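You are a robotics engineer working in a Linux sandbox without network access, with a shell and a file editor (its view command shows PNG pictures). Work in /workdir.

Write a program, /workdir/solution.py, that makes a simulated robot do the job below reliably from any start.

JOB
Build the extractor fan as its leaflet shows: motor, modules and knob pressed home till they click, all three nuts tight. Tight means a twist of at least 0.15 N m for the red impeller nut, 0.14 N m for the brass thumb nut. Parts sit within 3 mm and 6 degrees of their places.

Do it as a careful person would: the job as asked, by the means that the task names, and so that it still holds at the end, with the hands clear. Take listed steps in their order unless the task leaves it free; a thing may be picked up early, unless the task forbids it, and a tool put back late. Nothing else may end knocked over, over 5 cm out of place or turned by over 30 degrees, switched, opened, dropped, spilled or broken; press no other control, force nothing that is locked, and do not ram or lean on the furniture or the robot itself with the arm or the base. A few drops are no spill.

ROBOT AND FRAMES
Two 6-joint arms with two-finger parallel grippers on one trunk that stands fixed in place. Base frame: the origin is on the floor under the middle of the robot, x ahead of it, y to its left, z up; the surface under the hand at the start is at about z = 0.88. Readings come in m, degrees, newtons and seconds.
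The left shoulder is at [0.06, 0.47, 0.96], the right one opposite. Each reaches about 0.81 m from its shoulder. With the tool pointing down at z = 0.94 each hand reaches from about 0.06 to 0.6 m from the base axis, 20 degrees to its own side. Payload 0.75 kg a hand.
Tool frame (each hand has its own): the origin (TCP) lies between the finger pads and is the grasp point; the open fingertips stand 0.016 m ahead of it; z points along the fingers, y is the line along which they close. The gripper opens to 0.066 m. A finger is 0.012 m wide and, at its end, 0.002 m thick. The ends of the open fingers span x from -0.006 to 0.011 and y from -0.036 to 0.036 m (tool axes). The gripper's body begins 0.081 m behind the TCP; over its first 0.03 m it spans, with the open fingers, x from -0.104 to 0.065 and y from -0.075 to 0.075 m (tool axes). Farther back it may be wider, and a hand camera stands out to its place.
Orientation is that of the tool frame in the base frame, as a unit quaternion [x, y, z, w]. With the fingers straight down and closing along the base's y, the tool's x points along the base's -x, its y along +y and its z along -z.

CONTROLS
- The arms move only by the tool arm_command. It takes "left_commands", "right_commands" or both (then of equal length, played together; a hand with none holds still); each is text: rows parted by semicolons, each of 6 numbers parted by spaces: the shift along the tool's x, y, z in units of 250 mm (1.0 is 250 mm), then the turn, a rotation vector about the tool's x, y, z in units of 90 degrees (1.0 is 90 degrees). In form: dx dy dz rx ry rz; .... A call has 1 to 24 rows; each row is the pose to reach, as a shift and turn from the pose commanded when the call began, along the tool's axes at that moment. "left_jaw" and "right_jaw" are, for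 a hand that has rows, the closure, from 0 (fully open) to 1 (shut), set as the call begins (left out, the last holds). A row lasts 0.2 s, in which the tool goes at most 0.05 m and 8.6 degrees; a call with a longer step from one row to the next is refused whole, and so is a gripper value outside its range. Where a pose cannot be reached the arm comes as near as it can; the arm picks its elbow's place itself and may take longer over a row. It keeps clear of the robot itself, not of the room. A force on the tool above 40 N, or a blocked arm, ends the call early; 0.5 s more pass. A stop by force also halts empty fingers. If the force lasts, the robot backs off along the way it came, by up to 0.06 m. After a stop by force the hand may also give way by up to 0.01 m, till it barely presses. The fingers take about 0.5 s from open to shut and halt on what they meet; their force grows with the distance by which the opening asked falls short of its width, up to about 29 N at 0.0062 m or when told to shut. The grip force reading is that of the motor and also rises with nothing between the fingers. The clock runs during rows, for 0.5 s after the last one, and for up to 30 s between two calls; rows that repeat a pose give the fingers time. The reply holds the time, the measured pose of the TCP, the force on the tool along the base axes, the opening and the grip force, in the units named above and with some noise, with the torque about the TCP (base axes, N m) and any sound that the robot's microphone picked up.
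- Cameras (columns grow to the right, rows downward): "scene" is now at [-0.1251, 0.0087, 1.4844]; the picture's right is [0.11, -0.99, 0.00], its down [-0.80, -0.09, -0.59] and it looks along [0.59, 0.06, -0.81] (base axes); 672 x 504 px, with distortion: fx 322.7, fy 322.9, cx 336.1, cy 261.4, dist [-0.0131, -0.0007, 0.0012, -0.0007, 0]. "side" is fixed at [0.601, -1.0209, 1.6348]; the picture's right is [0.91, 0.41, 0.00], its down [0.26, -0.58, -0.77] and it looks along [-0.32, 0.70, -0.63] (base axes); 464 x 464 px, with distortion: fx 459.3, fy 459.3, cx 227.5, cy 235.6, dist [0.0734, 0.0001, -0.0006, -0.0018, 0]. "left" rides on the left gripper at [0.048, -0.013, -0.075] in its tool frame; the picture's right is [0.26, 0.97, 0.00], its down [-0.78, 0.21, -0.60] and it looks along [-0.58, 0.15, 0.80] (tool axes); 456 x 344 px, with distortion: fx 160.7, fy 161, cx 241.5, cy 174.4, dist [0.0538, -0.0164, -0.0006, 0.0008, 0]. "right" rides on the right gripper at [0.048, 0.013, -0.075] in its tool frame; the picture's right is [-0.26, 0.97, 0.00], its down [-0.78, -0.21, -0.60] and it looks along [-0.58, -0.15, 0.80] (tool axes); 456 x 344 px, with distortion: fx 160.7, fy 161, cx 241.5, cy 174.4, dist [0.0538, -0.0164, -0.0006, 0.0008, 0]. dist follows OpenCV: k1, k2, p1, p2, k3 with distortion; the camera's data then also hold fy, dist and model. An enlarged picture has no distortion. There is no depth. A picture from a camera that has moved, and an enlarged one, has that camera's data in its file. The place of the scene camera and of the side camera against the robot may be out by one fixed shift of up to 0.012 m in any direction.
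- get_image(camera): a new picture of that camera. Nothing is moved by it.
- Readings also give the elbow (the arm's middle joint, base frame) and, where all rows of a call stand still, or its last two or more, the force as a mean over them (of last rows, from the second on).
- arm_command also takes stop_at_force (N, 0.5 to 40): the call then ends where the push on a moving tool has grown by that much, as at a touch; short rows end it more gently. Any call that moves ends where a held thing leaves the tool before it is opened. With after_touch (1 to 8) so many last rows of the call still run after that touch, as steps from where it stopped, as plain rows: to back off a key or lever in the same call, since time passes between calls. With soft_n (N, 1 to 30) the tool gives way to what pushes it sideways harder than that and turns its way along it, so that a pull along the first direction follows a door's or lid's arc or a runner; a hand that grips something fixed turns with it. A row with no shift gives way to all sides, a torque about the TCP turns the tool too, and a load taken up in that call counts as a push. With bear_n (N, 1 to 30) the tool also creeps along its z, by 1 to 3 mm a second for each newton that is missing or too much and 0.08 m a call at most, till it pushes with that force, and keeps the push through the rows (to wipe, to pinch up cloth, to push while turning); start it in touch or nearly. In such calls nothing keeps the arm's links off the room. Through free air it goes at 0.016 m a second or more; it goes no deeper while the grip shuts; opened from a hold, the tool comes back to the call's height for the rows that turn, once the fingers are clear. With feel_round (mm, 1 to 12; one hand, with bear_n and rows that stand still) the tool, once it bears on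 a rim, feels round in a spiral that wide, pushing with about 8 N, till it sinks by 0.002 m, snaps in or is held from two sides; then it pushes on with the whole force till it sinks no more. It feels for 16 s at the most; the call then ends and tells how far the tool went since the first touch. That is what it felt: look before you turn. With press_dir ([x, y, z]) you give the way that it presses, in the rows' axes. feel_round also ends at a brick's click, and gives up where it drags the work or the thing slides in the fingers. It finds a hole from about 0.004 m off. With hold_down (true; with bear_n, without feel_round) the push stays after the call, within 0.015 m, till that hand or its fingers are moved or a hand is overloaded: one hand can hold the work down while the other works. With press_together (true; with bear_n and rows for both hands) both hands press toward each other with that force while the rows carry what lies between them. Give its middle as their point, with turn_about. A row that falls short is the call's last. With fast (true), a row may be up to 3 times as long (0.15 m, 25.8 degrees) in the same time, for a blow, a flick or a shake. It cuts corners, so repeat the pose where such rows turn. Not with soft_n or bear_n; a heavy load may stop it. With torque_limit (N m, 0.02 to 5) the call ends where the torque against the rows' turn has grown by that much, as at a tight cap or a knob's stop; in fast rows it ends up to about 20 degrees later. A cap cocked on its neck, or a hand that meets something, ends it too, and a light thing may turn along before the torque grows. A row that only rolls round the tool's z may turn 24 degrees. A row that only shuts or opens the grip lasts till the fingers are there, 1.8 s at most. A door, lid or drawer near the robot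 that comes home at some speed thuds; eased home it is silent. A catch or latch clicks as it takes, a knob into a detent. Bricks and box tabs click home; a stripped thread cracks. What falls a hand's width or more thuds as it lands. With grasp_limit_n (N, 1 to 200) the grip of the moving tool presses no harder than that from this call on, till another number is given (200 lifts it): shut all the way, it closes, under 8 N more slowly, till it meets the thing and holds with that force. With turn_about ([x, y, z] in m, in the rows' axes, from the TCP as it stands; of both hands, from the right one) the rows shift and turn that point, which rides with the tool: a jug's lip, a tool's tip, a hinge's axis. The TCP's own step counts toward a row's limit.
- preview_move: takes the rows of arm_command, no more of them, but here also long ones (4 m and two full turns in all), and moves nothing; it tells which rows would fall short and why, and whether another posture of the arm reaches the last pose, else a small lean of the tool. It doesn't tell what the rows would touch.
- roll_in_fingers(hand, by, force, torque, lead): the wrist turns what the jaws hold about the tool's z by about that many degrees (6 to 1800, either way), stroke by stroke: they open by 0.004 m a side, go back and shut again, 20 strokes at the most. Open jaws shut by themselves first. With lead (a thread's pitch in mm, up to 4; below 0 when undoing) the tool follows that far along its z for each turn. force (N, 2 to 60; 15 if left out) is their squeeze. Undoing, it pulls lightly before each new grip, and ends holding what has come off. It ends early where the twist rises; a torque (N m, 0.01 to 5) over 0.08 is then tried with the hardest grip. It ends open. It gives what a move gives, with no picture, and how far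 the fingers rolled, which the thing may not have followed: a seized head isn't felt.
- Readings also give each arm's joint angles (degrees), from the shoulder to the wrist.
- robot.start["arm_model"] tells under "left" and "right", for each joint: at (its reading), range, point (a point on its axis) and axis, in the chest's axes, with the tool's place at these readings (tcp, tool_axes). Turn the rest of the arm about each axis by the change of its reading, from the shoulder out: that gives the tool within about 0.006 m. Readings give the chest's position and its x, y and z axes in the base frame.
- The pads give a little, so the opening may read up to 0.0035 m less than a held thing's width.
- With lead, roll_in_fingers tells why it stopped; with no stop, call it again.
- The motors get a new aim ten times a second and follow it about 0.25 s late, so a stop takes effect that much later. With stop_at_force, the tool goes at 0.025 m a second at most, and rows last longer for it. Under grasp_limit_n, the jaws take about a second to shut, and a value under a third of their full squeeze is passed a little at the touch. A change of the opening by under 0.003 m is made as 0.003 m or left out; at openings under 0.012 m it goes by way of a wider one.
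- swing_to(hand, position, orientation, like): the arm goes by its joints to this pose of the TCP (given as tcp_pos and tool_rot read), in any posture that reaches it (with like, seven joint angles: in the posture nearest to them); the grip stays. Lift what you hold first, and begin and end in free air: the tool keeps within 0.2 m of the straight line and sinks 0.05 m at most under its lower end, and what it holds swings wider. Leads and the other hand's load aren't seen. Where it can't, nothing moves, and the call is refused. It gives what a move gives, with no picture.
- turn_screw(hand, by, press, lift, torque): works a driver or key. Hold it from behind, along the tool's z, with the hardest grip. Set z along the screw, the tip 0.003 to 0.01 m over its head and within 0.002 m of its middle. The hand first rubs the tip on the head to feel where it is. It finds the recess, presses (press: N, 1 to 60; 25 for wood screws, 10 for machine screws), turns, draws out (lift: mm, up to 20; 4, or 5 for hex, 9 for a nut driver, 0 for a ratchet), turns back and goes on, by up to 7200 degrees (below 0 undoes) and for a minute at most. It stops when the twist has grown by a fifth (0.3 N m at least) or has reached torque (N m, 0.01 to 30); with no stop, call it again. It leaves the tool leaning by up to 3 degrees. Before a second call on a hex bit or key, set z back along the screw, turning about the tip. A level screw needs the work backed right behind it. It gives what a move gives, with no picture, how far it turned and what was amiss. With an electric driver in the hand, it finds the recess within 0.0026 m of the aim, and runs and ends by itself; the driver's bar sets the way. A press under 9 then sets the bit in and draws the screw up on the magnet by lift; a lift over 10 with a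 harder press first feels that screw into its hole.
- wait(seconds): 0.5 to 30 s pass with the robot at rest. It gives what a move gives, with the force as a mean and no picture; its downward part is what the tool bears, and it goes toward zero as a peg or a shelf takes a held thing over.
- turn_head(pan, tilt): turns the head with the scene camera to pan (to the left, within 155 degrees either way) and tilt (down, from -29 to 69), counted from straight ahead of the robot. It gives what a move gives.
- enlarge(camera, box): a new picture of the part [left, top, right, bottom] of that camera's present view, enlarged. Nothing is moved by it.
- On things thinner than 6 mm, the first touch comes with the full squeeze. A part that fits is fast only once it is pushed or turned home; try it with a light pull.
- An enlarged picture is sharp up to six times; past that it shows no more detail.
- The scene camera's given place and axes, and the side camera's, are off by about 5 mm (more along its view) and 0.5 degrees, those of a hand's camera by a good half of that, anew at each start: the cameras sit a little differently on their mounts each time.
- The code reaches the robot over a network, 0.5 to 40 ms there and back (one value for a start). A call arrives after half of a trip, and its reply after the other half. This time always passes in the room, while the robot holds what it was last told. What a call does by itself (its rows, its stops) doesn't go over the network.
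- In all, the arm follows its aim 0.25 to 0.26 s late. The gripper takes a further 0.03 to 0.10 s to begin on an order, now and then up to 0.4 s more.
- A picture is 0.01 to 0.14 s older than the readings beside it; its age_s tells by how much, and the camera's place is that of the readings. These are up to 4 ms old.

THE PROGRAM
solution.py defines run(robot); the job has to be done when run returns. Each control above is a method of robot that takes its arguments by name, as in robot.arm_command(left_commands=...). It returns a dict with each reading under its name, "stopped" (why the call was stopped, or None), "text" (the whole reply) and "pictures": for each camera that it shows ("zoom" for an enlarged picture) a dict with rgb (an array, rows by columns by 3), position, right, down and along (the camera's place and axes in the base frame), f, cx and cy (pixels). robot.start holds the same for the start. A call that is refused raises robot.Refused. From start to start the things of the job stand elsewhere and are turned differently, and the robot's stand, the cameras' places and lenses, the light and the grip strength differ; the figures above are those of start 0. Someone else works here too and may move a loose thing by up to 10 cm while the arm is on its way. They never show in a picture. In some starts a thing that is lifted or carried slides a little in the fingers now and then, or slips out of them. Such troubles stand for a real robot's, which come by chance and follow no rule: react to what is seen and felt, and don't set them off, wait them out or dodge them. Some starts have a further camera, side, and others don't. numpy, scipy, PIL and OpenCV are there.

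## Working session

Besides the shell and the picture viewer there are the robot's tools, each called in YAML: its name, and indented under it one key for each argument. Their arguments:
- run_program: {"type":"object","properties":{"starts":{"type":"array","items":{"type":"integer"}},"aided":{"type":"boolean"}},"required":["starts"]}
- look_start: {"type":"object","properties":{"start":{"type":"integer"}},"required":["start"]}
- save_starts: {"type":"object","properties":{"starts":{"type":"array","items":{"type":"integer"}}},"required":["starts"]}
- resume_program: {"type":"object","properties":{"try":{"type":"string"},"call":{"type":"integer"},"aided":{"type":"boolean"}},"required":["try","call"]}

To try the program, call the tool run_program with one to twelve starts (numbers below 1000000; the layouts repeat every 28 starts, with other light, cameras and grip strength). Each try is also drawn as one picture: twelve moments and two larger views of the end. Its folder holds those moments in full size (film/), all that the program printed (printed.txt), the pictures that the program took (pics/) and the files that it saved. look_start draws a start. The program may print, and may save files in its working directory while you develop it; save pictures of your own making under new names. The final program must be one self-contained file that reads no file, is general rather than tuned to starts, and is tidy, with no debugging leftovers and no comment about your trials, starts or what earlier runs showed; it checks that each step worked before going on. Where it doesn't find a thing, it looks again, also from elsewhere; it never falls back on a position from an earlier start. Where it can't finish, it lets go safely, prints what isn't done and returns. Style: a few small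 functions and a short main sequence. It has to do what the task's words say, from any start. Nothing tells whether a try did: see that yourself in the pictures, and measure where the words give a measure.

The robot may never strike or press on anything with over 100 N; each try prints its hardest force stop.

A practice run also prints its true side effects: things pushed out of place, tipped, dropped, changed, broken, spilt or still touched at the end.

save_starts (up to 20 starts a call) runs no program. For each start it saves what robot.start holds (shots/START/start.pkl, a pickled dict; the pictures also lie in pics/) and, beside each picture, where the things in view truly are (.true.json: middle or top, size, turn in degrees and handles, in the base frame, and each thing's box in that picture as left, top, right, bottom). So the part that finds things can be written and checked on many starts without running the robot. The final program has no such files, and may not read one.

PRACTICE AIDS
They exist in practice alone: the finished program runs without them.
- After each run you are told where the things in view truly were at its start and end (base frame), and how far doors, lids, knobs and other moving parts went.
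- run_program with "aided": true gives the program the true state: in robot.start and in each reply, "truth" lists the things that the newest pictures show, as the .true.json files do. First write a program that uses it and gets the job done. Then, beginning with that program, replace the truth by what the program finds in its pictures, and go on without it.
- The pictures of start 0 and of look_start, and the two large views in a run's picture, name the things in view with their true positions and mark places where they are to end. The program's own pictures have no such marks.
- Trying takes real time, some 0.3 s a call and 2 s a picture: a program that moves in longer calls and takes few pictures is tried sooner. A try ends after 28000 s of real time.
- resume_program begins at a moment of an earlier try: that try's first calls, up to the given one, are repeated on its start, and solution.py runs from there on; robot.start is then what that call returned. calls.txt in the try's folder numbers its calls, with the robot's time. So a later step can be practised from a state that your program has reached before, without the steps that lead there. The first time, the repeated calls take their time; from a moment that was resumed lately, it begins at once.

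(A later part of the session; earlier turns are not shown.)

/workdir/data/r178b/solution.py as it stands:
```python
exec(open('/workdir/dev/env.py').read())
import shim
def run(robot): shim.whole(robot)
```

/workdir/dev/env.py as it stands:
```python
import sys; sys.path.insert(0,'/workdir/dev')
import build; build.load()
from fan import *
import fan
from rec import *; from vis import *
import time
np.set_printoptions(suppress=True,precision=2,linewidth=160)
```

run_program:
  starts: [352,325,326,327,328,329,330,331,332,333,334,335]

```text
start 352: the program ran to its end; ended at 1425 s after 1052 calls; force stops 0; side effects: none; picture: runs/074_start352/film.png
truly, at the start (base frame, m): fan housing middle [0.482, 0.07, 0.934], turned -90.0 degrees; grey duct ring middle [0.527, -0.105, 0.913], turned -90.0 degrees; black impeller middle [0.534, -0.234, 0.903], turned -90.0 degrees; fan cover middle [0.451, 0.388, 0.922], turned -59.0 degrees; fan motor middle [0.381, -0.075, 0.911], turned 152.0 degrees; red impeller nut middle [0.365, -0.145, 0.893], turned -104.0 degrees; blue timer module middle [0.537, 0.205, 0.931], turned -90.0 degrees; green humidity module middle [0.361, 0.202, 0.894], turned 6.0 degrees; yellow capacitor middle [0.448, 0.184, 0.899], turned 128.0 degrees; brass thumb nut middle [0.429, -0.289, 0.895], turned -111.0 degrees; brass thumb nut middle [0.375, -0.282, 0.895], turned 70.0 degrees; blue timer knob middle [0.446, -0.13, 0.896], turned 12.0 degrees; fan parts board middle [0.482, 0.06, 0.884], turned -90.0 degrees; tooth mug middle [0.644, 0.215, 0.928], turned 0.0 degrees; toothbrush middle [0.621, 0.015, 0.888], turned -92.0 degrees; dental retainer middle [0.639, -0.15, 0.885], turned 0.0 degrees
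truly, at the end (base frame, m): fan housing middle [0.466, -0.122, 0.934], turned -37.0 degrees; grey duct ring middle [0.445, -0.106, 0.917], turned -19.0 degrees; black impeller middle [0.443, -0.105, 0.931], turned -28.0 degrees; fan cover middle [0.466, -0.122, 0.948], turned -37.0 degrees; fan motor middle [0.444, -0.105, 0.924], turned -174.0 degrees; red impeller nut middle [0.444, -0.105, 0.953], turned 171.0 degrees; blue timer module middle [0.513, -0.16, 0.935], turned -38.0 degrees; green humidity module middle [0.528, -0.118, 0.915], turned 144.0 degrees; yellow capacitor middle [0.487, -0.191, 0.914], turned 173.0 degrees; brass thumb nut middle [0.376, -0.117, 0.974], turned -96.0 degrees; brass thumb nut middle [0.556, -0.127, 0.974], turned 88.0 degrees; blue timer knob middle [0.512, -0.16, 0.976], turned 3.0 degrees; fan leaflet middle [0.473, -0.602, 1.013], turned -88.0 degrees
truly, parts that move: ultraviolet steriliser start button slides from 0 (shut) to 3 (open) mm: -0 at the start, -0 to -0 on the way, -0 at the end; counter top left drawer slides from 0 (shut) to 391 (open) mm: 0 at the start, 0 to 0 on the way, 0 at the end; ultrasonic cleaner start button slides from 0 (shut) to 3 (open) mm: -0 at the start, -0 to -0 on the way, -0 at the end; electric toothbrush button slides from 0 (shut) to 3 (open) mm: -0 at the start, -0 to -0 on the way, -0 at the end; sensor soap dispenser power button slides from 0 (shut) to 3 (open) mm: -0 at the start, -0 to -0 on the way, -0 at the end; washing machine start button slides from 0 (shut) to 3 (open) mm: -0 at the start, -0 to -0 on the way, -0 at the end
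The fan is built.

start 325: the program ran to its end; ended at 1475 s after 1057 calls; force stops 0; side effects: none; picture: runs/074_start325/film.png
truly, at the start (base frame, m): fan housing middle [0.482, 0.07, 0.934], turned -90.0 degrees; grey duct ring middle [0.527, -0.105, 0.913], turned -90.0 degrees; black impeller middle [0.534, -0.234, 0.903], turned -90.0 degrees; fan cover middle [0.541, 0.389, 0.922], turned -98.0 degrees; fan motor middle [0.425, -0.091, 0.911], turned 0.0 degrees; red impeller nut middle [0.45, -0.194, 0.897], turned -77.0 degrees; blue timer module middle [0.537, 0.205, 0.931], turned -90.0 degrees; green humidity module middle [0.381, -0.002, 0.898], turned 87.0 degrees; yellow capacitor middle [0.383, 0.269, 0.899], turned 55.0 degrees; brass thumb nut middle [0.385, -0.31, 0.895], turned 86.0 degrees; brass thumb nut middle [0.433, -0.3, 0.895], turned -77.0 degrees; blue timer knob middle [0.456, -0.252, 0.896], turned -70.0 degrees; fan parts board middle [0.482, 0.06, 0.884], turned -90.0 degrees; tooth mug middle [0.644, 0.215, 0.928], turned 0.0 degrees; toothbrush middle [0.621, 0.015, 0.888], turned -92.0 degrees; toothbrush middle [0.654, 0.025, 0.888], turned -88.0 degrees
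truly, at the end (base frame, m): fan housing middle [0.469, -0.128, 0.934], turned -45.0 degrees; grey duct ring middle [0.45, -0.109, 0.917], turned -24.0 degrees; black impeller middle [0.45, -0.107, 0.931], turned -104.0 degrees; fan cover middle [0.47, -0.128, 0.948], turned -45.0 degrees; fan motor middle [0.45, -0.109, 0.924], turned -147.0 degrees; red impeller nut middle [0.45, -0.109, 0.953], turned -141.0 degrees; blue timer module middle [0.51, -0.172, 0.936], turned 136.0 degrees; green humidity module middle [0.531, -0.132, 0.915], turned -44.0 degrees; yellow capacitor middle [0.481, -0.199, 0.914], turned 99.0 degrees; brass thumb nut middle [0.558, -0.145, 0.974], turned 103.0 degrees; brass thumb nut middle [0.381, -0.111, 0.974], turned -100.0 degrees; blue timer knob middle [0.51, -0.172, 0.977], turned -40.0 degrees; fan leaflet middle [0.471, -0.553, 1.013], turned -90.0 degrees
truly, parts that move: ultraviolet steriliser start button slides from 0 (shut) to 3 (open) mm: -0 at the start, -0 to -0 on the way, -0 at the end; counter top left drawer slides from 0 (shut) to 391 (open) mm: 0 at the start, 0 to 0 on the way, 0 at the end; ultrasonic cleaner start button slides from 0 (shut) to 3 (open) mm: -0 at the start, -0 to -0 on the way, -0 at the end
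The fan is built.

start 326: the program ran to its end; ended at 1221 s after 892 calls; force stops 0; side effects: none; picture: runs/074_start326/film.png
truly, at the start (base frame, m): fan housing middle [0.382, -0.13, 0.934], turned -90.0 degrees; grey duct ring middle [0.427, -0.305, 0.913], turned -90.0 degrees; black impeller middle [0.404, -0.44, 0.903], turned -126.0 degrees; fan cover middle [0.34, 0.134, 0.922], turned -101.0 degrees; fan motor middle [0.32, -0.275, 0.92], turned -90.0 degrees; red impeller nut middle [0.476, -0.211, 0.897], turned -85.0 degrees; blue timer module middle [0.437, 0.005, 0.931], turned -90.0 degrees; green humidity module middle [0.486, 0.14, 0.898], turned 173.0 degrees; yellow capacitor middle [0.276, -0.041, 0.899], turned 35.0 degrees; brass thumb nut middle [0.48, -0.102, 0.895], turned -158.0 degrees; brass thumb nut middle [0.55, -0.311, 0.886], turned 56.0 degrees; blue timer knob middle [0.277, -0.382, 0.896], turned -179.0 degrees; fan parts board middle [0.382, -0.14, 0.884], turned -90.0 degrees; toothbrush middle [0.521, -0.185, 0.888], turned -92.0 degrees; tooth mug middle [0.544, 0.015, 0.928], turned 0.0 degrees; toothbrush middle [0.554, -0.175, 0.888], turned -88.0 degrees
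truly, at the end (base frame, m): fan housing middle [0.383, -0.132, 0.934], turned -92.0 degrees; grey duct ring middle [0.385, -0.104, 0.917], turned -30.0 degrees; black impeller middle [0.384, -0.104, 0.931], turned -87.0 degrees; fan cover middle [0.382, -0.131, 0.948], turned -92.0 degrees; fan motor middle [0.384, -0.105, 0.924], turned 7.0 degrees; red impeller nut middle [0.384, -0.105, 0.953], turned 141.0 degrees; blue timer module middle [0.379, -0.191, 0.935], turned 88.0 degrees; green humidity module middle [0.421, -0.18, 0.915], turned -92.0 degrees; yellow capacitor middle [0.338, -0.188, 0.914], turned -48.0 degrees; brass thumb nut middle [0.43, -0.208, 0.974], turned 41.0 degrees; brass thumb nut middle [0.336, -0.055, 0.974], turned 0.0 degrees; blue timer knob middle [0.379, -0.191, 0.977], turned -154.0 degrees; fan parts board middle [0.382, -0.14, 0.884], turned -90.0 degrees
truly, parts that move: electric toothbrush button slides from 0 (shut) to 3 (open) mm: -0 at the start, -0 to -0 on the way, -0 at the end; ultraviolet steriliser start button slides from 0 (shut) to 3 (open) mm: -0 at the start, -0 to -0 on the way, -0 at the end; counter top left drawer slides from 0 (shut) to 391 (open) mm: 0 at the start, 0 to 0 on the way, 0 at the end; ultrasonic cleaner start button slides from 0 (shut) to 3 (open) mm: -0 at the start, -0 to -0 on the way, -0 at the end; sensor soap dispenser power button slides from 0 (shut) to 3 (open) mm: -0 at the start, -0 to -0 on the way, -0 at the end; washing machine start button slides from 0 (shut) to 3 (open) mm: -0 at the start, -0 to -0 on the way, -0 at the end
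The fan is built.

start 327: the program ran to its end; ended at 1390 s after 1010 calls; force stops 0; side effects: none; picture: runs/074_start327/film.png
truly, at the start (base frame, m): fan housing middle [0.375, -0.129, 0.934], turned -90.0 degrees; grey duct ring middle [0.421, -0.304, 0.913], turned -90.0 degrees; black impeller middle [0.388, -0.425, 0.903], turned 101.0 degrees; fan cover middle [0.472, 0.17, 0.921], turned -103.0 degrees; fan motor middle [0.274, -0.261, 0.911], turned 166.0 degrees; red impeller nut middle [0.279, -0.373, 0.897], turned -114.0 degrees; blue timer module middle [0.43, 0.006, 0.931], turned -90.0 degrees; green humidity module middle [0.271, -0.011, 0.898], turned 35.0 degrees; yellow capacitor middle [0.469, -0.013, 0.899], turned 66.0 degrees; brass thumb nut middle [0.343, -0.26, 0.895], turned -92.0 degrees; brass thumb nut middle [0.52, -0.355, 0.891], turned 53.0 degrees; blue timer knob middle [0.278, -0.466, 0.896], turned 26.0 degrees; fan parts board middle [0.375, -0.139, 0.884], turned -90.0 degrees; toothbrush middle [0.521, -0.185, 0.888], turned -92.0 degrees; tooth mug middle [0.544, 0.015, 0.928], turned 0.0 degrees; toothbrush middle [0.554, -0.175, 0.888], turned -88.0 degrees
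truly, at the end (base frame, m): fan housing middle [0.375, -0.127, 0.934], turned -91.0 degrees; grey duct ring middle [0.376, -0.1, 0.917], turned -29.0 degrees; black impeller middle [0.376, -0.101, 0.931], turned 142.0 degrees; fan cover middle [0.374, -0.126, 0.948], turned -91.0 degrees; fan motor middle [0.376, -0.101, 0.924], turned -98.0 degrees; red impeller nut middle [0.376, -0.101, 0.953], turned -121.0 degrees; blue timer module middle [0.371, -0.187, 0.935], turned 89.0 degrees; green humidity module middle [0.414, -0.175, 0.915], turned -91.0 degrees; yellow capacitor middle [0.331, -0.184, 0.914], turned 148.0 degrees; brass thumb nut middle [0.423, -0.203, 0.974], turned -149.0 degrees; brass thumb nut middle [0.327, -0.051, 0.974], turned 95.0 degrees; blue timer knob middle [0.37, -0.187, 0.977], turned 63.0 degrees; fan parts board middle [0.376, -0.139, 0.884], turned -90.0 degrees
truly, parts that move: electric toothbrush button slides from 0 (shut) to 3 (open) mm: -0 at the start, -0 to -0 on the way, -0 at the end; ultraviolet steriliser start button slides from 0 (shut) to 3 (open) mm: -0 at the start, -0 to -0 on the way, -0 at the end; ultrasonic cleaner start button slides from 0 (shut) to 3 (open) mm: -0 at the start, -0 to -0 on the way, -0 at the end; counter top left drawer slides from 0 (shut) to 391 (open) mm: 0 at the start, 0 to 0 on the way, 0 at the end; washing machine start button slides from 0 (shut) to 3 (open) mm: -0 at the start, -0 to -0 on the way, -0 at the end; sensor soap dispenser power button slides from 0 (shut) to 3 (open) mm: -0 at the start, -0 to -0 on the way, -0 at the end
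the humidity module is not where it was; trying again
The fan is built.

start 328: the program ran to its end; ended at 1466 s after 1060 calls; force stops 0; side effects: none; picture: runs/074_start328/film.png
truly, at the start (base frame, m): fan housing middle [0.482, 0.02, 0.934], turned -90.0 degrees; grey duct ring middle [0.527, -0.155, 0.913], turned -90.0 degrees; black impeller middle [0.506, -0.324, 0.903], turned 161.0 degrees; fan cover middle [0.5, 0.325, 0.922], turned -156.0 degrees; fan motor middle [0.42, -0.125, 0.92], turned -90.0 degrees; red impeller nut middle [0.737, -0.195, 0.888], turned 29.0 degrees; blue timer module middle [0.537, 0.155, 0.931], turned -90.0 degrees; green humidity module middle [0.356, -0.018, 0.892], turned -90.0 degrees; yellow capacitor middle [0.392, 0.088, 0.899], turned 2.0 degrees; brass thumb nut middle [0.361, -0.413, 0.886], turned -176.0 degrees; brass thumb nut middle [0.361, -0.159, 0.886], turned 108.0 degrees; blue timer knob middle [0.609, -0.165, 0.887], turned -99.0 degrees; fan parts board middle [0.482, 0.01, 0.884], turned -90.0 degrees; toothbrush middle [0.621, -0.035, 0.888], turned -92.0 degrees; tooth mug middle [0.644, 0.165, 0.928], turned 0.0 degrees; toothbrush middle [0.654, -0.025, 0.888], turned -88.0 degrees
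truly, at the end (base frame, m): fan housing middle [0.442, -0.068, 0.934], turned -91.0 degrees; grey duct ring middle [0.442, -0.041, 0.917], turned -43.0 degrees; black impeller middle [0.442, -0.04, 0.931], turned -86.0 degrees; fan cover middle [0.442, -0.068, 0.948], turned -91.0 degrees; fan motor middle [0.443, -0.041, 0.924], turned -103.0 degrees; red impeller nut middle [0.443, -0.041, 0.953], turned -104.0 degrees; blue timer module middle [0.438, -0.128, 0.935], turned -91.0 degrees; green humidity module middle [0.481, -0.116, 0.915], turned -92.0 degrees; yellow capacitor middle [0.398, -0.125, 0.914], turned 103.0 degrees; brass thumb nut middle [0.49, -0.144, 0.974], turned 175.0 degrees; brass thumb nut middle [0.394, 0.008, 0.974], turned 153.0 degrees; blue timer knob middle [0.438, -0.129, 0.976], turned -64.0 degrees; fan leaflet middle [0.484, -0.605, 1.013], turned -90.0 degrees
truly, parts that move: ultraviolet steriliser start button slides from 0 (shut) to 3 (open) mm: -0 at the start, -0 to -0 on the way, -0 at the end; ultrasonic cleaner start button slides from 0 (shut) to 3 (open) mm: -0 at the start, -0 to -0 on the way, -0 at the end; ultrasonic cleaner lid turns from 0 (shut) to 98 (open) degrees: -0 at the start, -0 to -0 on the way, -0 at the end; counter top left drawer slides from 0 (shut) to 391 (open) mm: 0 at the start, 0 to 0 on the way, 0 at the end; sensor soap dispenser power button slides from 0 (shut) to 3 (open) mm: -0 at the start, -0 to -0 on the way, -0 at the end
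the motor is not where it was; trying again
the cover is not in the fingers as it was; trying again
The fan is built.

start 329: the program ran to its end; ended at 1394 s after 995 calls; force stops 0; side effects: none; picture: runs/074_start329/film.png
truly, at the start (base frame, m): fan housing middle [0.432, 0.02, 0.934], turned -90.0 degrees; grey duct ring middle [0.477, -0.155, 0.913], turned -90.0 degrees; black impeller middle [0.484, -0.284, 0.903], turned -90.0 degrees; fan cover middle [0.408, 0.289, 0.922], turned 92.0 degrees; fan motor middle [0.352, -0.106, 0.911], turned 139.0 degrees; red impeller nut middle [0.56, -0.177, 0.888], turned 148.0 degrees; blue timer module middle [0.487, 0.155, 0.931], turned -90.0 degrees; green humidity module middle [0.323, -0.046, 0.898], turned 43.0 degrees; yellow capacitor middle [0.53, 0.288, 0.899], turned 20.0 degrees; brass thumb nut middle [0.521, -0.357, 0.895], turned 12.0 degrees; brass thumb nut middle [0.365, -0.357, 0.895], turned 51.0 degrees; blue timer knob middle [0.454, -0.366, 0.896], turned -89.0 degrees; fan parts board middle [0.432, 0.01, 0.884], turned -90.0 degrees; tooth mug middle [0.594, 0.165, 0.928], turned 0.0 degrees; toothbrush middle [0.571, -0.035, 0.888], turned -92.0 degrees; dental retainer middle [0.589, -0.2, 0.885], turned 0.0 degrees
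truly, at the end (base frame, m): fan housing middle [0.431, -0.153, 0.934], turned -91.0 degrees; grey duct ring middle [0.431, -0.126, 0.917], turned -16.0 degrees; black impeller middle [0.43, -0.126, 0.931], turned -7.0 degrees; fan cover middle [0.432, -0.152, 0.948], turned -91.0 degrees; fan motor middle [0.432, -0.126, 0.924], turned -134.0 degrees; red impeller nut middle [0.432, -0.126, 0.953], turned 88.0 degrees; blue timer module middle [0.428, -0.213, 0.935], turned -92.0 degrees; green humidity module middle [0.47, -0.201, 0.915], turned -92.0 degrees; yellow capacitor middle [0.387, -0.21, 0.914], turned 28.0 degrees; brass thumb nut middle [0.383, -0.077, 0.974], turned 61.0 degrees; brass thumb nut middle [0.479, -0.229, 0.974], turned 156.0 degrees; blue timer knob middle [0.429, -0.213, 0.976], turned 0.0 degrees; fan leaflet middle [0.434, -0.605, 1.013], turned -90.0 degrees
truly, parts that move: ultraviolet steriliser start button slides from 0 (shut) to 3 (open) mm: -0 at the start, -0 to -0 on the way, -0 at the end; counter top left drawer slides from 0 (shut) to 391 (open) mm: 0 at the start, 0 to 0 on the way, 0 at the end; ultrasonic cleaner start button slides from 0 (shut) to 3 (open) mm: -0 at the start, -0 to -0 on the way, -0 at the end; sensor soap dispenser power button slides from 0 (shut) to 3 (open) mm: -0 at the start, -0 to -0 on the way, -0 at the end; electric toothbrush button slides from 0 (shut) to 3 (open) mm: -0 at the start, -0 to -0 on the way, -0 at the end; ultrasonic cleaner lid turns from 0 (shut) to 98 (open) degrees: -0 at the start, -0 to -0 on the way, -0 at the end
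The fan is built.

start 330: the program ran to its end; ended at 1428 s after 1014 calls; force stops 0; side effects: none; picture: runs/074_start330/film.png
truly, at the start (base frame, m): fan housing middle [0.386, -0.122, 0.934], turned -11.0 degrees; grey duct ring middle [0.427, -0.305, 0.913], turned -90.0 degrees; black impeller middle [0.408, -0.454, 0.903], turned -58.0 degrees; fan cover middle [0.428, 0.202, 0.922], turned 92.0 degrees; fan motor middle [0.366, 0.014, 0.911], turned 124.0 degrees; red impeller nut middle [0.263, -0.483, 0.893], turned 15.0 degrees; blue timer module middle [0.437, 0.005, 0.931], turned -90.0 degrees; green humidity module middle [0.424, 0.083, 0.898], turned -6.0 degrees; yellow capacitor middle [0.521, -0.045, 0.89], turned 67.0 degrees; brass thumb nut middle [0.511, -0.308, 0.886], turned -139.0 degrees; brass thumb nut middle [0.628, -0.339, 0.886], turned -159.0 degrees; blue timer knob middle [0.321, -0.388, 0.896], turned -133.0 degrees; fan parts board middle [0.382, -0.14, 0.884], turned -90.0 degrees; toothbrush middle [0.521, -0.185, 0.888], turned -92.0 degrees; tooth mug middle [0.544, 0.015, 0.928], turned 0.0 degrees; toothbrush middle [0.554, -0.175, 0.888], turned -88.0 degrees
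truly, at the end (base frame, m): fan housing middle [0.369, -0.195, 0.934], turned -12.0 degrees; grey duct ring middle [0.342, -0.19, 0.917], turned -39.0 degrees; black impeller middle [0.342, -0.189, 0.931], turned -34.0 degrees; fan cover middle [0.369, -0.196, 0.948], turned -12.0 degrees; fan motor middle [0.343, -0.19, 0.924], turned -31.0 degrees; red impeller nut middle [0.343, -0.19, 0.953], turned 118.0 degrees; blue timer module middle [0.427, -0.21, 0.936], turned 167.0 degrees; green humidity module middle [0.424, -0.166, 0.915], turned 168.0 degrees; yellow capacitor middle [0.417, -0.25, 0.914], turned -87.0 degrees; brass thumb nut middle [0.286, -0.228, 0.974], turned 106.0 degrees; brass thumb nut middle [0.453, -0.163, 0.974], turned -90.0 degrees; blue timer knob middle [0.426, -0.21, 0.977], turned -112.0 degrees; fan parts board middle [0.382, -0.14, 0.884], turned -90.0 degrees
truly, parts that move: electric toothbrush button slides from 0 (shut) to 3 (open) mm: -0 at the start, -0 to -0 on the way, -0 at the end; ultraviolet steriliser start button slides from 0 (shut) to 3 (open) mm: -0 at the start, -0 to -0 on the way, -0 at the end; counter top left drawer slides from 0 (shut) to 391 (open) mm: 0 at the start, 0 to 0 on the way, 0 at the end; ultrasonic cleaner start button slides from 0 (shut) to 3 (open) mm: -0 at the start, -0 to -0 on the way, -0 at the end; sensor soap dispenser power button slides from 0 (shut) to 3 (open) mm: -0 at the start, -0 to -0 on the way, -0 at the end; washing machine start button slides from 0 (shut) to 3 (open) mm: -0 at the start, -0 to -0 on the way, -0 at the end; ultrasonic cleaner lid turns from 0 (shut) to 98 (open) degrees: -0 at the start, -0 to -0 on the way, -0 at the end
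The fan is built.

start 331: the program ran to its end; ended at 1407 s after 1032 calls; force stops 0; side effects: none; picture: runs/074_start331/film.png
truly, at the start (base frame, m): fan housing middle [0.382, -0.13, 0.934], turned -90.0 degrees; grey duct ring middle [0.427, -0.305, 0.913], turned -90.0 degrees; black impeller middle [0.429, -0.458, 0.903], turned 113.0 degrees; fan cover middle [0.425, 0.187, 0.922], turned 150.0 degrees; fan motor middle [0.326, -0.279, 0.911], turned 140.0 degrees; blue timer module middle [0.437, 0.005, 0.931], turned -90.0 degrees; green humidity module middle [0.478, -0.185, 0.898], turned 6.0 degrees; yellow capacitor middle [0.281, 0.032, 0.899], turned 71.0 degrees; brass thumb nut middle [0.264, -0.169, 0.892], turned -117.0 degrees; brass thumb nut middle [0.346, -0.445, 0.895], turned 72.0 degrees; blue timer knob middle [0.263, -0.417, 0.887], turned 48.0 degrees; fan parts board middle [0.382, -0.14, 0.884], turned -90.0 degrees; tooth mug middle [0.544, 0.015, 0.928], turned 0.0 degrees; toothbrush middle [0.521, -0.185, 0.888], turned -92.0 degrees; toothbrush middle [0.554, -0.175, 0.888], turned -88.0 degrees; sensor soap dispenser power button middle [0.659, 0.165, 1.054], slid to -0.0 (shut 0.0, open 0.003)
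truly, at the end (base frame, m): fan housing middle [0.386, -0.12, 0.934], turned -91.0 degrees; grey duct ring middle [0.386, -0.093, 0.917], turned -29.0 degrees; black impeller middle [0.386, -0.094, 0.931], turned 105.0 degrees; fan cover middle [0.386, -0.119, 0.948], turned -91.0 degrees; fan motor middle [0.386, -0.093, 0.924], turned 124.0 degrees; red impeller nut middle [0.386, -0.093, 0.953], turned -115.0 degrees; blue timer module middle [0.382, -0.179, 0.936], turned 89.0 degrees; green humidity module middle [0.424, -0.168, 0.915], turned -91.0 degrees; yellow capacitor middle [0.341, -0.176, 0.914], turned 118.0 degrees; brass thumb nut middle [0.338, -0.043, 0.974], turned -33.0 degrees; brass thumb nut middle [0.434, -0.196, 0.974], turned 106.0 degrees; blue timer knob middle [0.382, -0.179, 0.977], turned 90.0 degrees; fan parts board middle [0.383, -0.139, 0.884], turned -90.0 degrees
truly, parts that move: sensor soap dispenser power button slides from 0 (shut) to 3 (open) mm: -0 at the start, -0 to -0 on the way, -0 at the end; ultraviolet steriliser start button slides from 0 (shut) to 3 (open) mm: -0 at the start, -0 to -0 on the way, -0 at the end; electric toothbrush button slides from 0 (shut) to 3 (open) mm: -0 at the start, -0 to -0 on the way, -0 at the end; ultrasonic cleaner start button slides from 0 (shut) to 3 (open) mm: -0 at the start, -0 to -0 on the way, -0 at the end; counter top left drawer slides from 0 (shut) to 391 (open) mm: 0 at the start, 0 to 0 on the way, 0 at the end; washing machine start button slides from 0 (shut) to 3 (open) mm: -0 at the start, -0 to -0 on the way, -0 at the end
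the cover is not where it was; trying again
The fan is built.

start 332: the program ran to its end; ended at 1556 s after 1146 calls; force stops 0; side effects: none; picture: runs/074_start332/film.png
truly, at the start (base frame, m): fan housing middle [0.482, 0.02, 0.934], turned -90.0 degrees; grey duct ring middle [0.504, -0.142, 0.913], turned -81.0 degrees; black impeller middle [0.534, -0.284, 0.903], turned -90.0 degrees; fan cover middle [0.51, 0.319, 0.922], turned 147.0 degrees; fan motor middle [0.405, -0.13, 0.911], turned 57.0 degrees; red impeller nut middle [0.583, 0.004, 0.897], turned -133.0 degrees; blue timer module middle [0.537, 0.155, 0.931], turned -90.0 degrees; green humidity module middle [0.381, 0.009, 0.898], turned 90.0 degrees; yellow capacitor middle [0.584, 0.129, 0.899], turned 59.0 degrees; brass thumb nut middle [0.376, -0.254, 0.895], turned -23.0 degrees; brass thumb nut middle [0.378, -0.339, 0.895], turned 37.0 degrees; blue timer knob middle [0.515, -0.358, 0.896], turned 87.0 degrees; fan parts board middle [0.482, 0.01, 0.884], turned -90.0 degrees; toothbrush middle [0.621, -0.035, 0.888], turned -92.0 degrees; tooth mug middle [0.644, 0.165, 0.928], turned 0.0 degrees; toothbrush middle [0.654, -0.025, 0.888], turned -88.0 degrees
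truly, at the end (base frame, m): fan housing middle [0.456, -0.123, 0.934], turned -78.0 degrees; grey duct ring middle [0.45, -0.097, 0.917], turned -86.0 degrees; black impeller middle [0.45, -0.096, 0.931], turned -116.0 degrees; fan cover middle [0.457, -0.123, 0.948], turned -78.0 degrees; fan motor middle [0.45, -0.097, 0.924], turned -155.0 degrees; red impeller nut middle [0.45, -0.097, 0.953], turned -151.0 degrees; blue timer module middle [0.467, -0.182, 0.935], turned -78.0 degrees; green humidity module middle [0.505, -0.16, 0.915], turned 102.0 degrees; yellow capacitor middle [0.426, -0.189, 0.914], turned 149.0 degrees; brass thumb nut middle [0.391, -0.06, 0.974], turned -19.0 degrees; brass thumb nut middle [0.521, -0.185, 0.974], turned 25.0 degrees; blue timer knob middle [0.468, -0.182, 0.976], turned 173.0 degrees; fan leaflet middle [0.483, -0.596, 1.013], turned -91.0 degrees
truly, parts that move: ultraviolet steriliser start button slides from 0 (shut) to 3 (open) mm: -0 at the start, -0 to -0 on the way, -0 at the end; counter top left drawer slides from 0 (shut) to 391 (open) mm: 0 at the start, 0 to 0 on the way, 0 at the end; ultrasonic cleaner start button slides from 0 (shut) to 3 (open) mm: -0 at the start, -0 to -0 on the way, -0 at the end; washing machine programme dial turns from 0 (shut) to 240 (open) degrees: -0 at the start, -0 to -0 on the way, -0 at the end; sensor soap dispenser power button slides from 0 (shut) to 3 (open) mm: -0 at the start, -0 to -0 on the way, -0 at the end; electric toothbrush button slides from 0 (shut) to 3 (open) mm: -0 at the start, -0 to -0 on the way, -0 at the end; ultrasonic cleaner lid turns from 0 (shut) to 98 (open) degrees: -0 at the start, -0 to -0 on the way, -0 at the end
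The fan is built.

start 333: the program ran to its end; ended at 1390 s after 1039 calls; force stops 0; side effects: none; picture: runs/074_start333/film.png
truly, at the start (base frame, m): fan housing middle [0.332, -0.08, 0.934], turned -90.0 degrees; grey duct ring middle [0.377, -0.255, 0.913], turned -90.0 degrees; black impeller middle [0.374, -0.386, 0.903], turned -11.0 degrees; fan cover middle [0.372, 0.28, 0.922], turned -104.0 degrees; fan motor middle [0.281, -0.241, 0.911], turned -10.0 degrees; red impeller nut middle [0.295, -0.399, 0.897], turned 138.0 degrees; blue timer module middle [0.387, 0.055, 0.931], turned -90.0 degrees; green humidity module middle [0.217, -0.201, 0.897], turned 92.0 degrees; yellow capacitor middle [0.425, -0.15, 0.899], turned -66.0 degrees; brass thumb nut middle [0.543, -0.291, 0.886], turned -154.0 degrees; brass thumb nut middle [0.307, -0.464, 0.895], turned 149.0 degrees; blue timer knob middle [0.228, -0.497, 0.89], turned -162.0 degrees; fan parts board middle [0.332, -0.09, 0.884], turned -90.0 degrees; tooth mug middle [0.494, 0.065, 0.928], turned 0.0 degrees; toothbrush middle [0.471, -0.135, 0.888], turned -92.0 degrees; toothbrush middle [0.504, -0.125, 0.888], turned -88.0 degrees
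truly, at the end (base frame, m): fan housing middle [0.317, -0.107, 0.934], turned -92.0 degrees; grey duct ring middle [0.318, -0.08, 0.917], turned -32.0 degrees; black impeller middle [0.318, -0.081, 0.931], turned 55.0 degrees; fan cover middle [0.317, -0.107, 0.948], turned -92.0 degrees; fan motor middle [0.318, -0.08, 0.924], turned -93.0 degrees; red impeller nut middle [0.318, -0.08, 0.953], turned 172.0 degrees; blue timer module middle [0.313, -0.167, 0.935], turned -92.0 degrees; green humidity module middle [0.355, -0.155, 0.915], turned 88.0 degrees; yellow capacitor middle [0.272, -0.163, 0.914], turned 179.0 degrees; brass thumb nut middle [0.27, -0.03, 0.974], turned -86.0 degrees; brass thumb nut middle [0.365, -0.184, 0.974], turned -172.0 degrees; blue timer knob middle [0.313, -0.167, 0.977], turned 86.0 degrees; fan leaflet middle [0.334, -0.707, 1.013], turned -90.0 degrees; spectacles middle [0.479, -0.445, 0.901], turned -90.0 degrees; face cloth middle [0.454, 0.468, 0.853], its own corners [[0.365, 0.355, 0.853], [0.561, 0.377, 0.854], [0.54, 0.574, 0.853], [0.344, 0.552, 0.853]], 100% lying open
truly, parts that move: washing machine start button slides from 0 (shut) to 3 (open) mm: -0 at the start, -0 to -0 on the way, -0 at the end; sensor soap dispenser power button slides from 0 (shut) to 3 (open) mm: -0 at the start, -0 to -0 on the way, -0 at the end; ultraviolet steriliser start button slides from 0 (shut) to 3 (open) mm: -0 at the start, -0 to -0 on the way, -0 at the end; ultrasonic cleaner start button slides from 0 (shut) to 3 (open) mm: -0 at the start, -0 to -0 on the way, -0 at the end; ultrasonic cleaner lid turns from 0 (shut) to 98 (open) degrees: -0 at the start, -0 to -0 on the way, -0 at the end
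the capacitor lies the other way round; trying again
The fan is built.

start 334: the program ran to its end; ended at 1432 s after 1015 calls; force stops 0; side effects: none; picture: runs/074_start334/film.png
truly, at the start (base frame, m): fan housing middle [0.498, 0.001, 0.934], turned -1.0 degrees; grey duct ring middle [0.521, -0.159, 0.913], turned -90.0 degrees; black impeller middle [0.505, -0.315, 0.903], turned 116.0 degrees; fan cover middle [0.462, 0.307, 0.922], turned -144.0 degrees; fan motor middle [0.414, -0.129, 0.92], turned -90.0 degrees; red impeller nut middle [0.369, 0.097, 0.897], turned 177.0 degrees; blue timer module middle [0.532, 0.151, 0.931], turned -90.0 degrees; green humidity module middle [0.465, 0.115, 0.898], turned -66.0 degrees; yellow capacitor middle [0.391, 0.178, 0.899], turned 153.0 degrees; brass thumb nut middle [0.369, -0.136, 0.895], turned -90.0 degrees; brass thumb nut middle [0.38, -0.346, 0.895], turned -85.0 degrees; blue timer knob middle [0.375, -0.207, 0.896], turned 121.0 degrees; fan parts board middle [0.476, 0.006, 0.884], turned -90.0 degrees; tooth mug middle [0.644, 0.165, 0.928], turned 0.0 degrees; toothbrush middle [0.621, -0.035, 0.888], turned -92.0 degrees; toothbrush middle [0.654, -0.025, 0.888], turned -88.0 degrees
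truly, at the end (base frame, m): fan housing middle [0.485, -0.192, 0.934], turned 82.0 degrees; grey duct ring middle [0.48, -0.219, 0.917], turned 5.0 degrees; black impeller middle [0.481, -0.218, 0.931], turned -105.0 degrees; fan cover middle [0.485, -0.192, 0.948], turned 83.0 degrees; fan motor middle [0.481, -0.219, 0.924], turned -40.0 degrees; red impeller nut middle [0.481, -0.219, 0.953], turned 118.0 degrees; blue timer module middle [0.495, -0.133, 0.935], turned -98.0 degrees; green humidity module middle [0.452, -0.14, 0.915], turned 82.0 degrees; yellow capacitor middle [0.536, -0.141, 0.914], turned -173.0 degrees; brass thumb nut middle [0.446, -0.111, 0.974], turned -135.0 degrees; brass thumb nut middle [0.524, -0.274, 0.974], turned -105.0 degrees; blue timer knob middle [0.495, -0.133, 0.976], turned 146.0 degrees; fan leaflet middle [0.482, -0.601, 1.013], turned -91.0 degrees
truly, parts that move: ultrasonic cleaner start button slides from 0 (shut) to 3 (open) mm: -0 at the start, -0 to -0 on the way, -0 at the end; ultraviolet steriliser start button slides from 0 (shut) to 3 (open) mm: -0 at the start, -0 to -0 on the way, -0 at the end; counter top left drawer slides from 0 (shut) to 391 (open) mm: 0 at the start, 0 to 0 on the way, 0 at the end; sensor soap dispenser power button slides from 0 (shut) to 3 (open) mm: -0 at the start, -0 to -0 on the way, -0 at the end; washing machine start button slides from 0 (shut) to 3 (open) mm: -0 at the start, -0 to -0 on the way, -0 at the end; ultrasonic cleaner lid turns from 0 (shut) to 98 (open) degrees: -0 at the start, -0 to -0 on the way, -0 at the end
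The fan is built.

start 335: the program ran to its end; ended at 1331 s after 970 calls; force stops 0; side effects: none; picture: runs/074_start335/film.png
truly, at the start (base frame, m): fan housing middle [0.432, -0.08, 0.934], turned -90.0 degrees; grey duct ring middle [0.477, -0.255, 0.913], turned -90.0 degrees; black impeller middle [0.467, -0.371, 0.903], turned -2.0 degrees; fan cover middle [0.493, 0.229, 0.922], turned -34.0 degrees; fan motor middle [0.331, -0.219, 0.911], turned -89.0 degrees; red impeller nut middle [0.578, -0.261, 0.888], turned 98.0 degrees; blue timer module middle [0.487, 0.055, 0.931], turned -90.0 degrees; green humidity module middle [0.317, 0.175, 0.897], turned -101.0 degrees; yellow capacitor middle [0.342, -0.042, 0.899], turned 90.0 degrees; brass thumb nut middle [0.556, -0.306, 0.891], turned 114.0 degrees; brass thumb nut middle [0.343, -0.411, 0.895], turned 131.0 degrees; blue timer knob middle [0.307, -0.502, 0.887], turned -175.0 degrees; fan parts board middle [0.432, -0.09, 0.884], turned -90.0 degrees; toothbrush middle [0.571, -0.135, 0.888], turned -92.0 degrees; tooth mug middle [0.594, 0.065, 0.928], turned 0.0 degrees; toothbrush middle [0.604, -0.125, 0.888], turned -88.0 degrees
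truly, at the end (base frame, m): fan housing middle [0.434, -0.17, 0.934], turned -90.0 degrees; grey duct ring middle [0.434, -0.144, 0.917], turned -14.0 degrees; black impeller middle [0.433, -0.143, 0.931], turned -19.0 degrees; fan cover middle [0.434, -0.17, 0.948], turned -90.0 degrees; fan motor middle [0.434, -0.143, 0.924], turned 134.0 degrees; red impeller nut middle [0.434, -0.143, 0.953], turned -151.0 degrees; blue timer module middle [0.431, -0.231, 0.935], turned -90.0 degrees; green humidity module middle [0.474, -0.217, 0.915], turned -90.0 degrees; yellow capacitor middle [0.391, -0.229, 0.914], turned 105.0 degrees; brass thumb nut middle [0.383, -0.096, 0.974], turned 110.0 degrees; brass thumb nut middle [0.484, -0.245, 0.974], turned 101.0 degrees; blue timer knob middle [0.43, -0.231, 0.977], turned 168.0 degrees
truly, parts that move: ultraviolet steriliser start button slides from 0 (shut) to 3 (open) mm: -0 at the start, -0 to -0 on the way, -0 at the end; ultrasonic cleaner start button slides from 0 (shut) to 3 (open) mm: -0 at the start, -0 to -0 on the way, -0 at the end; counter top left drawer slides from 0 (shut) to 391 (open) mm: 0 at the start, 0 to 0 on the way, 0 at the end; sensor soap dispenser power button slides from 0 (shut) to 3 (open) mm: -0 at the start, -0 to -0 on the way, -0 at the end
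The fan is built.
```

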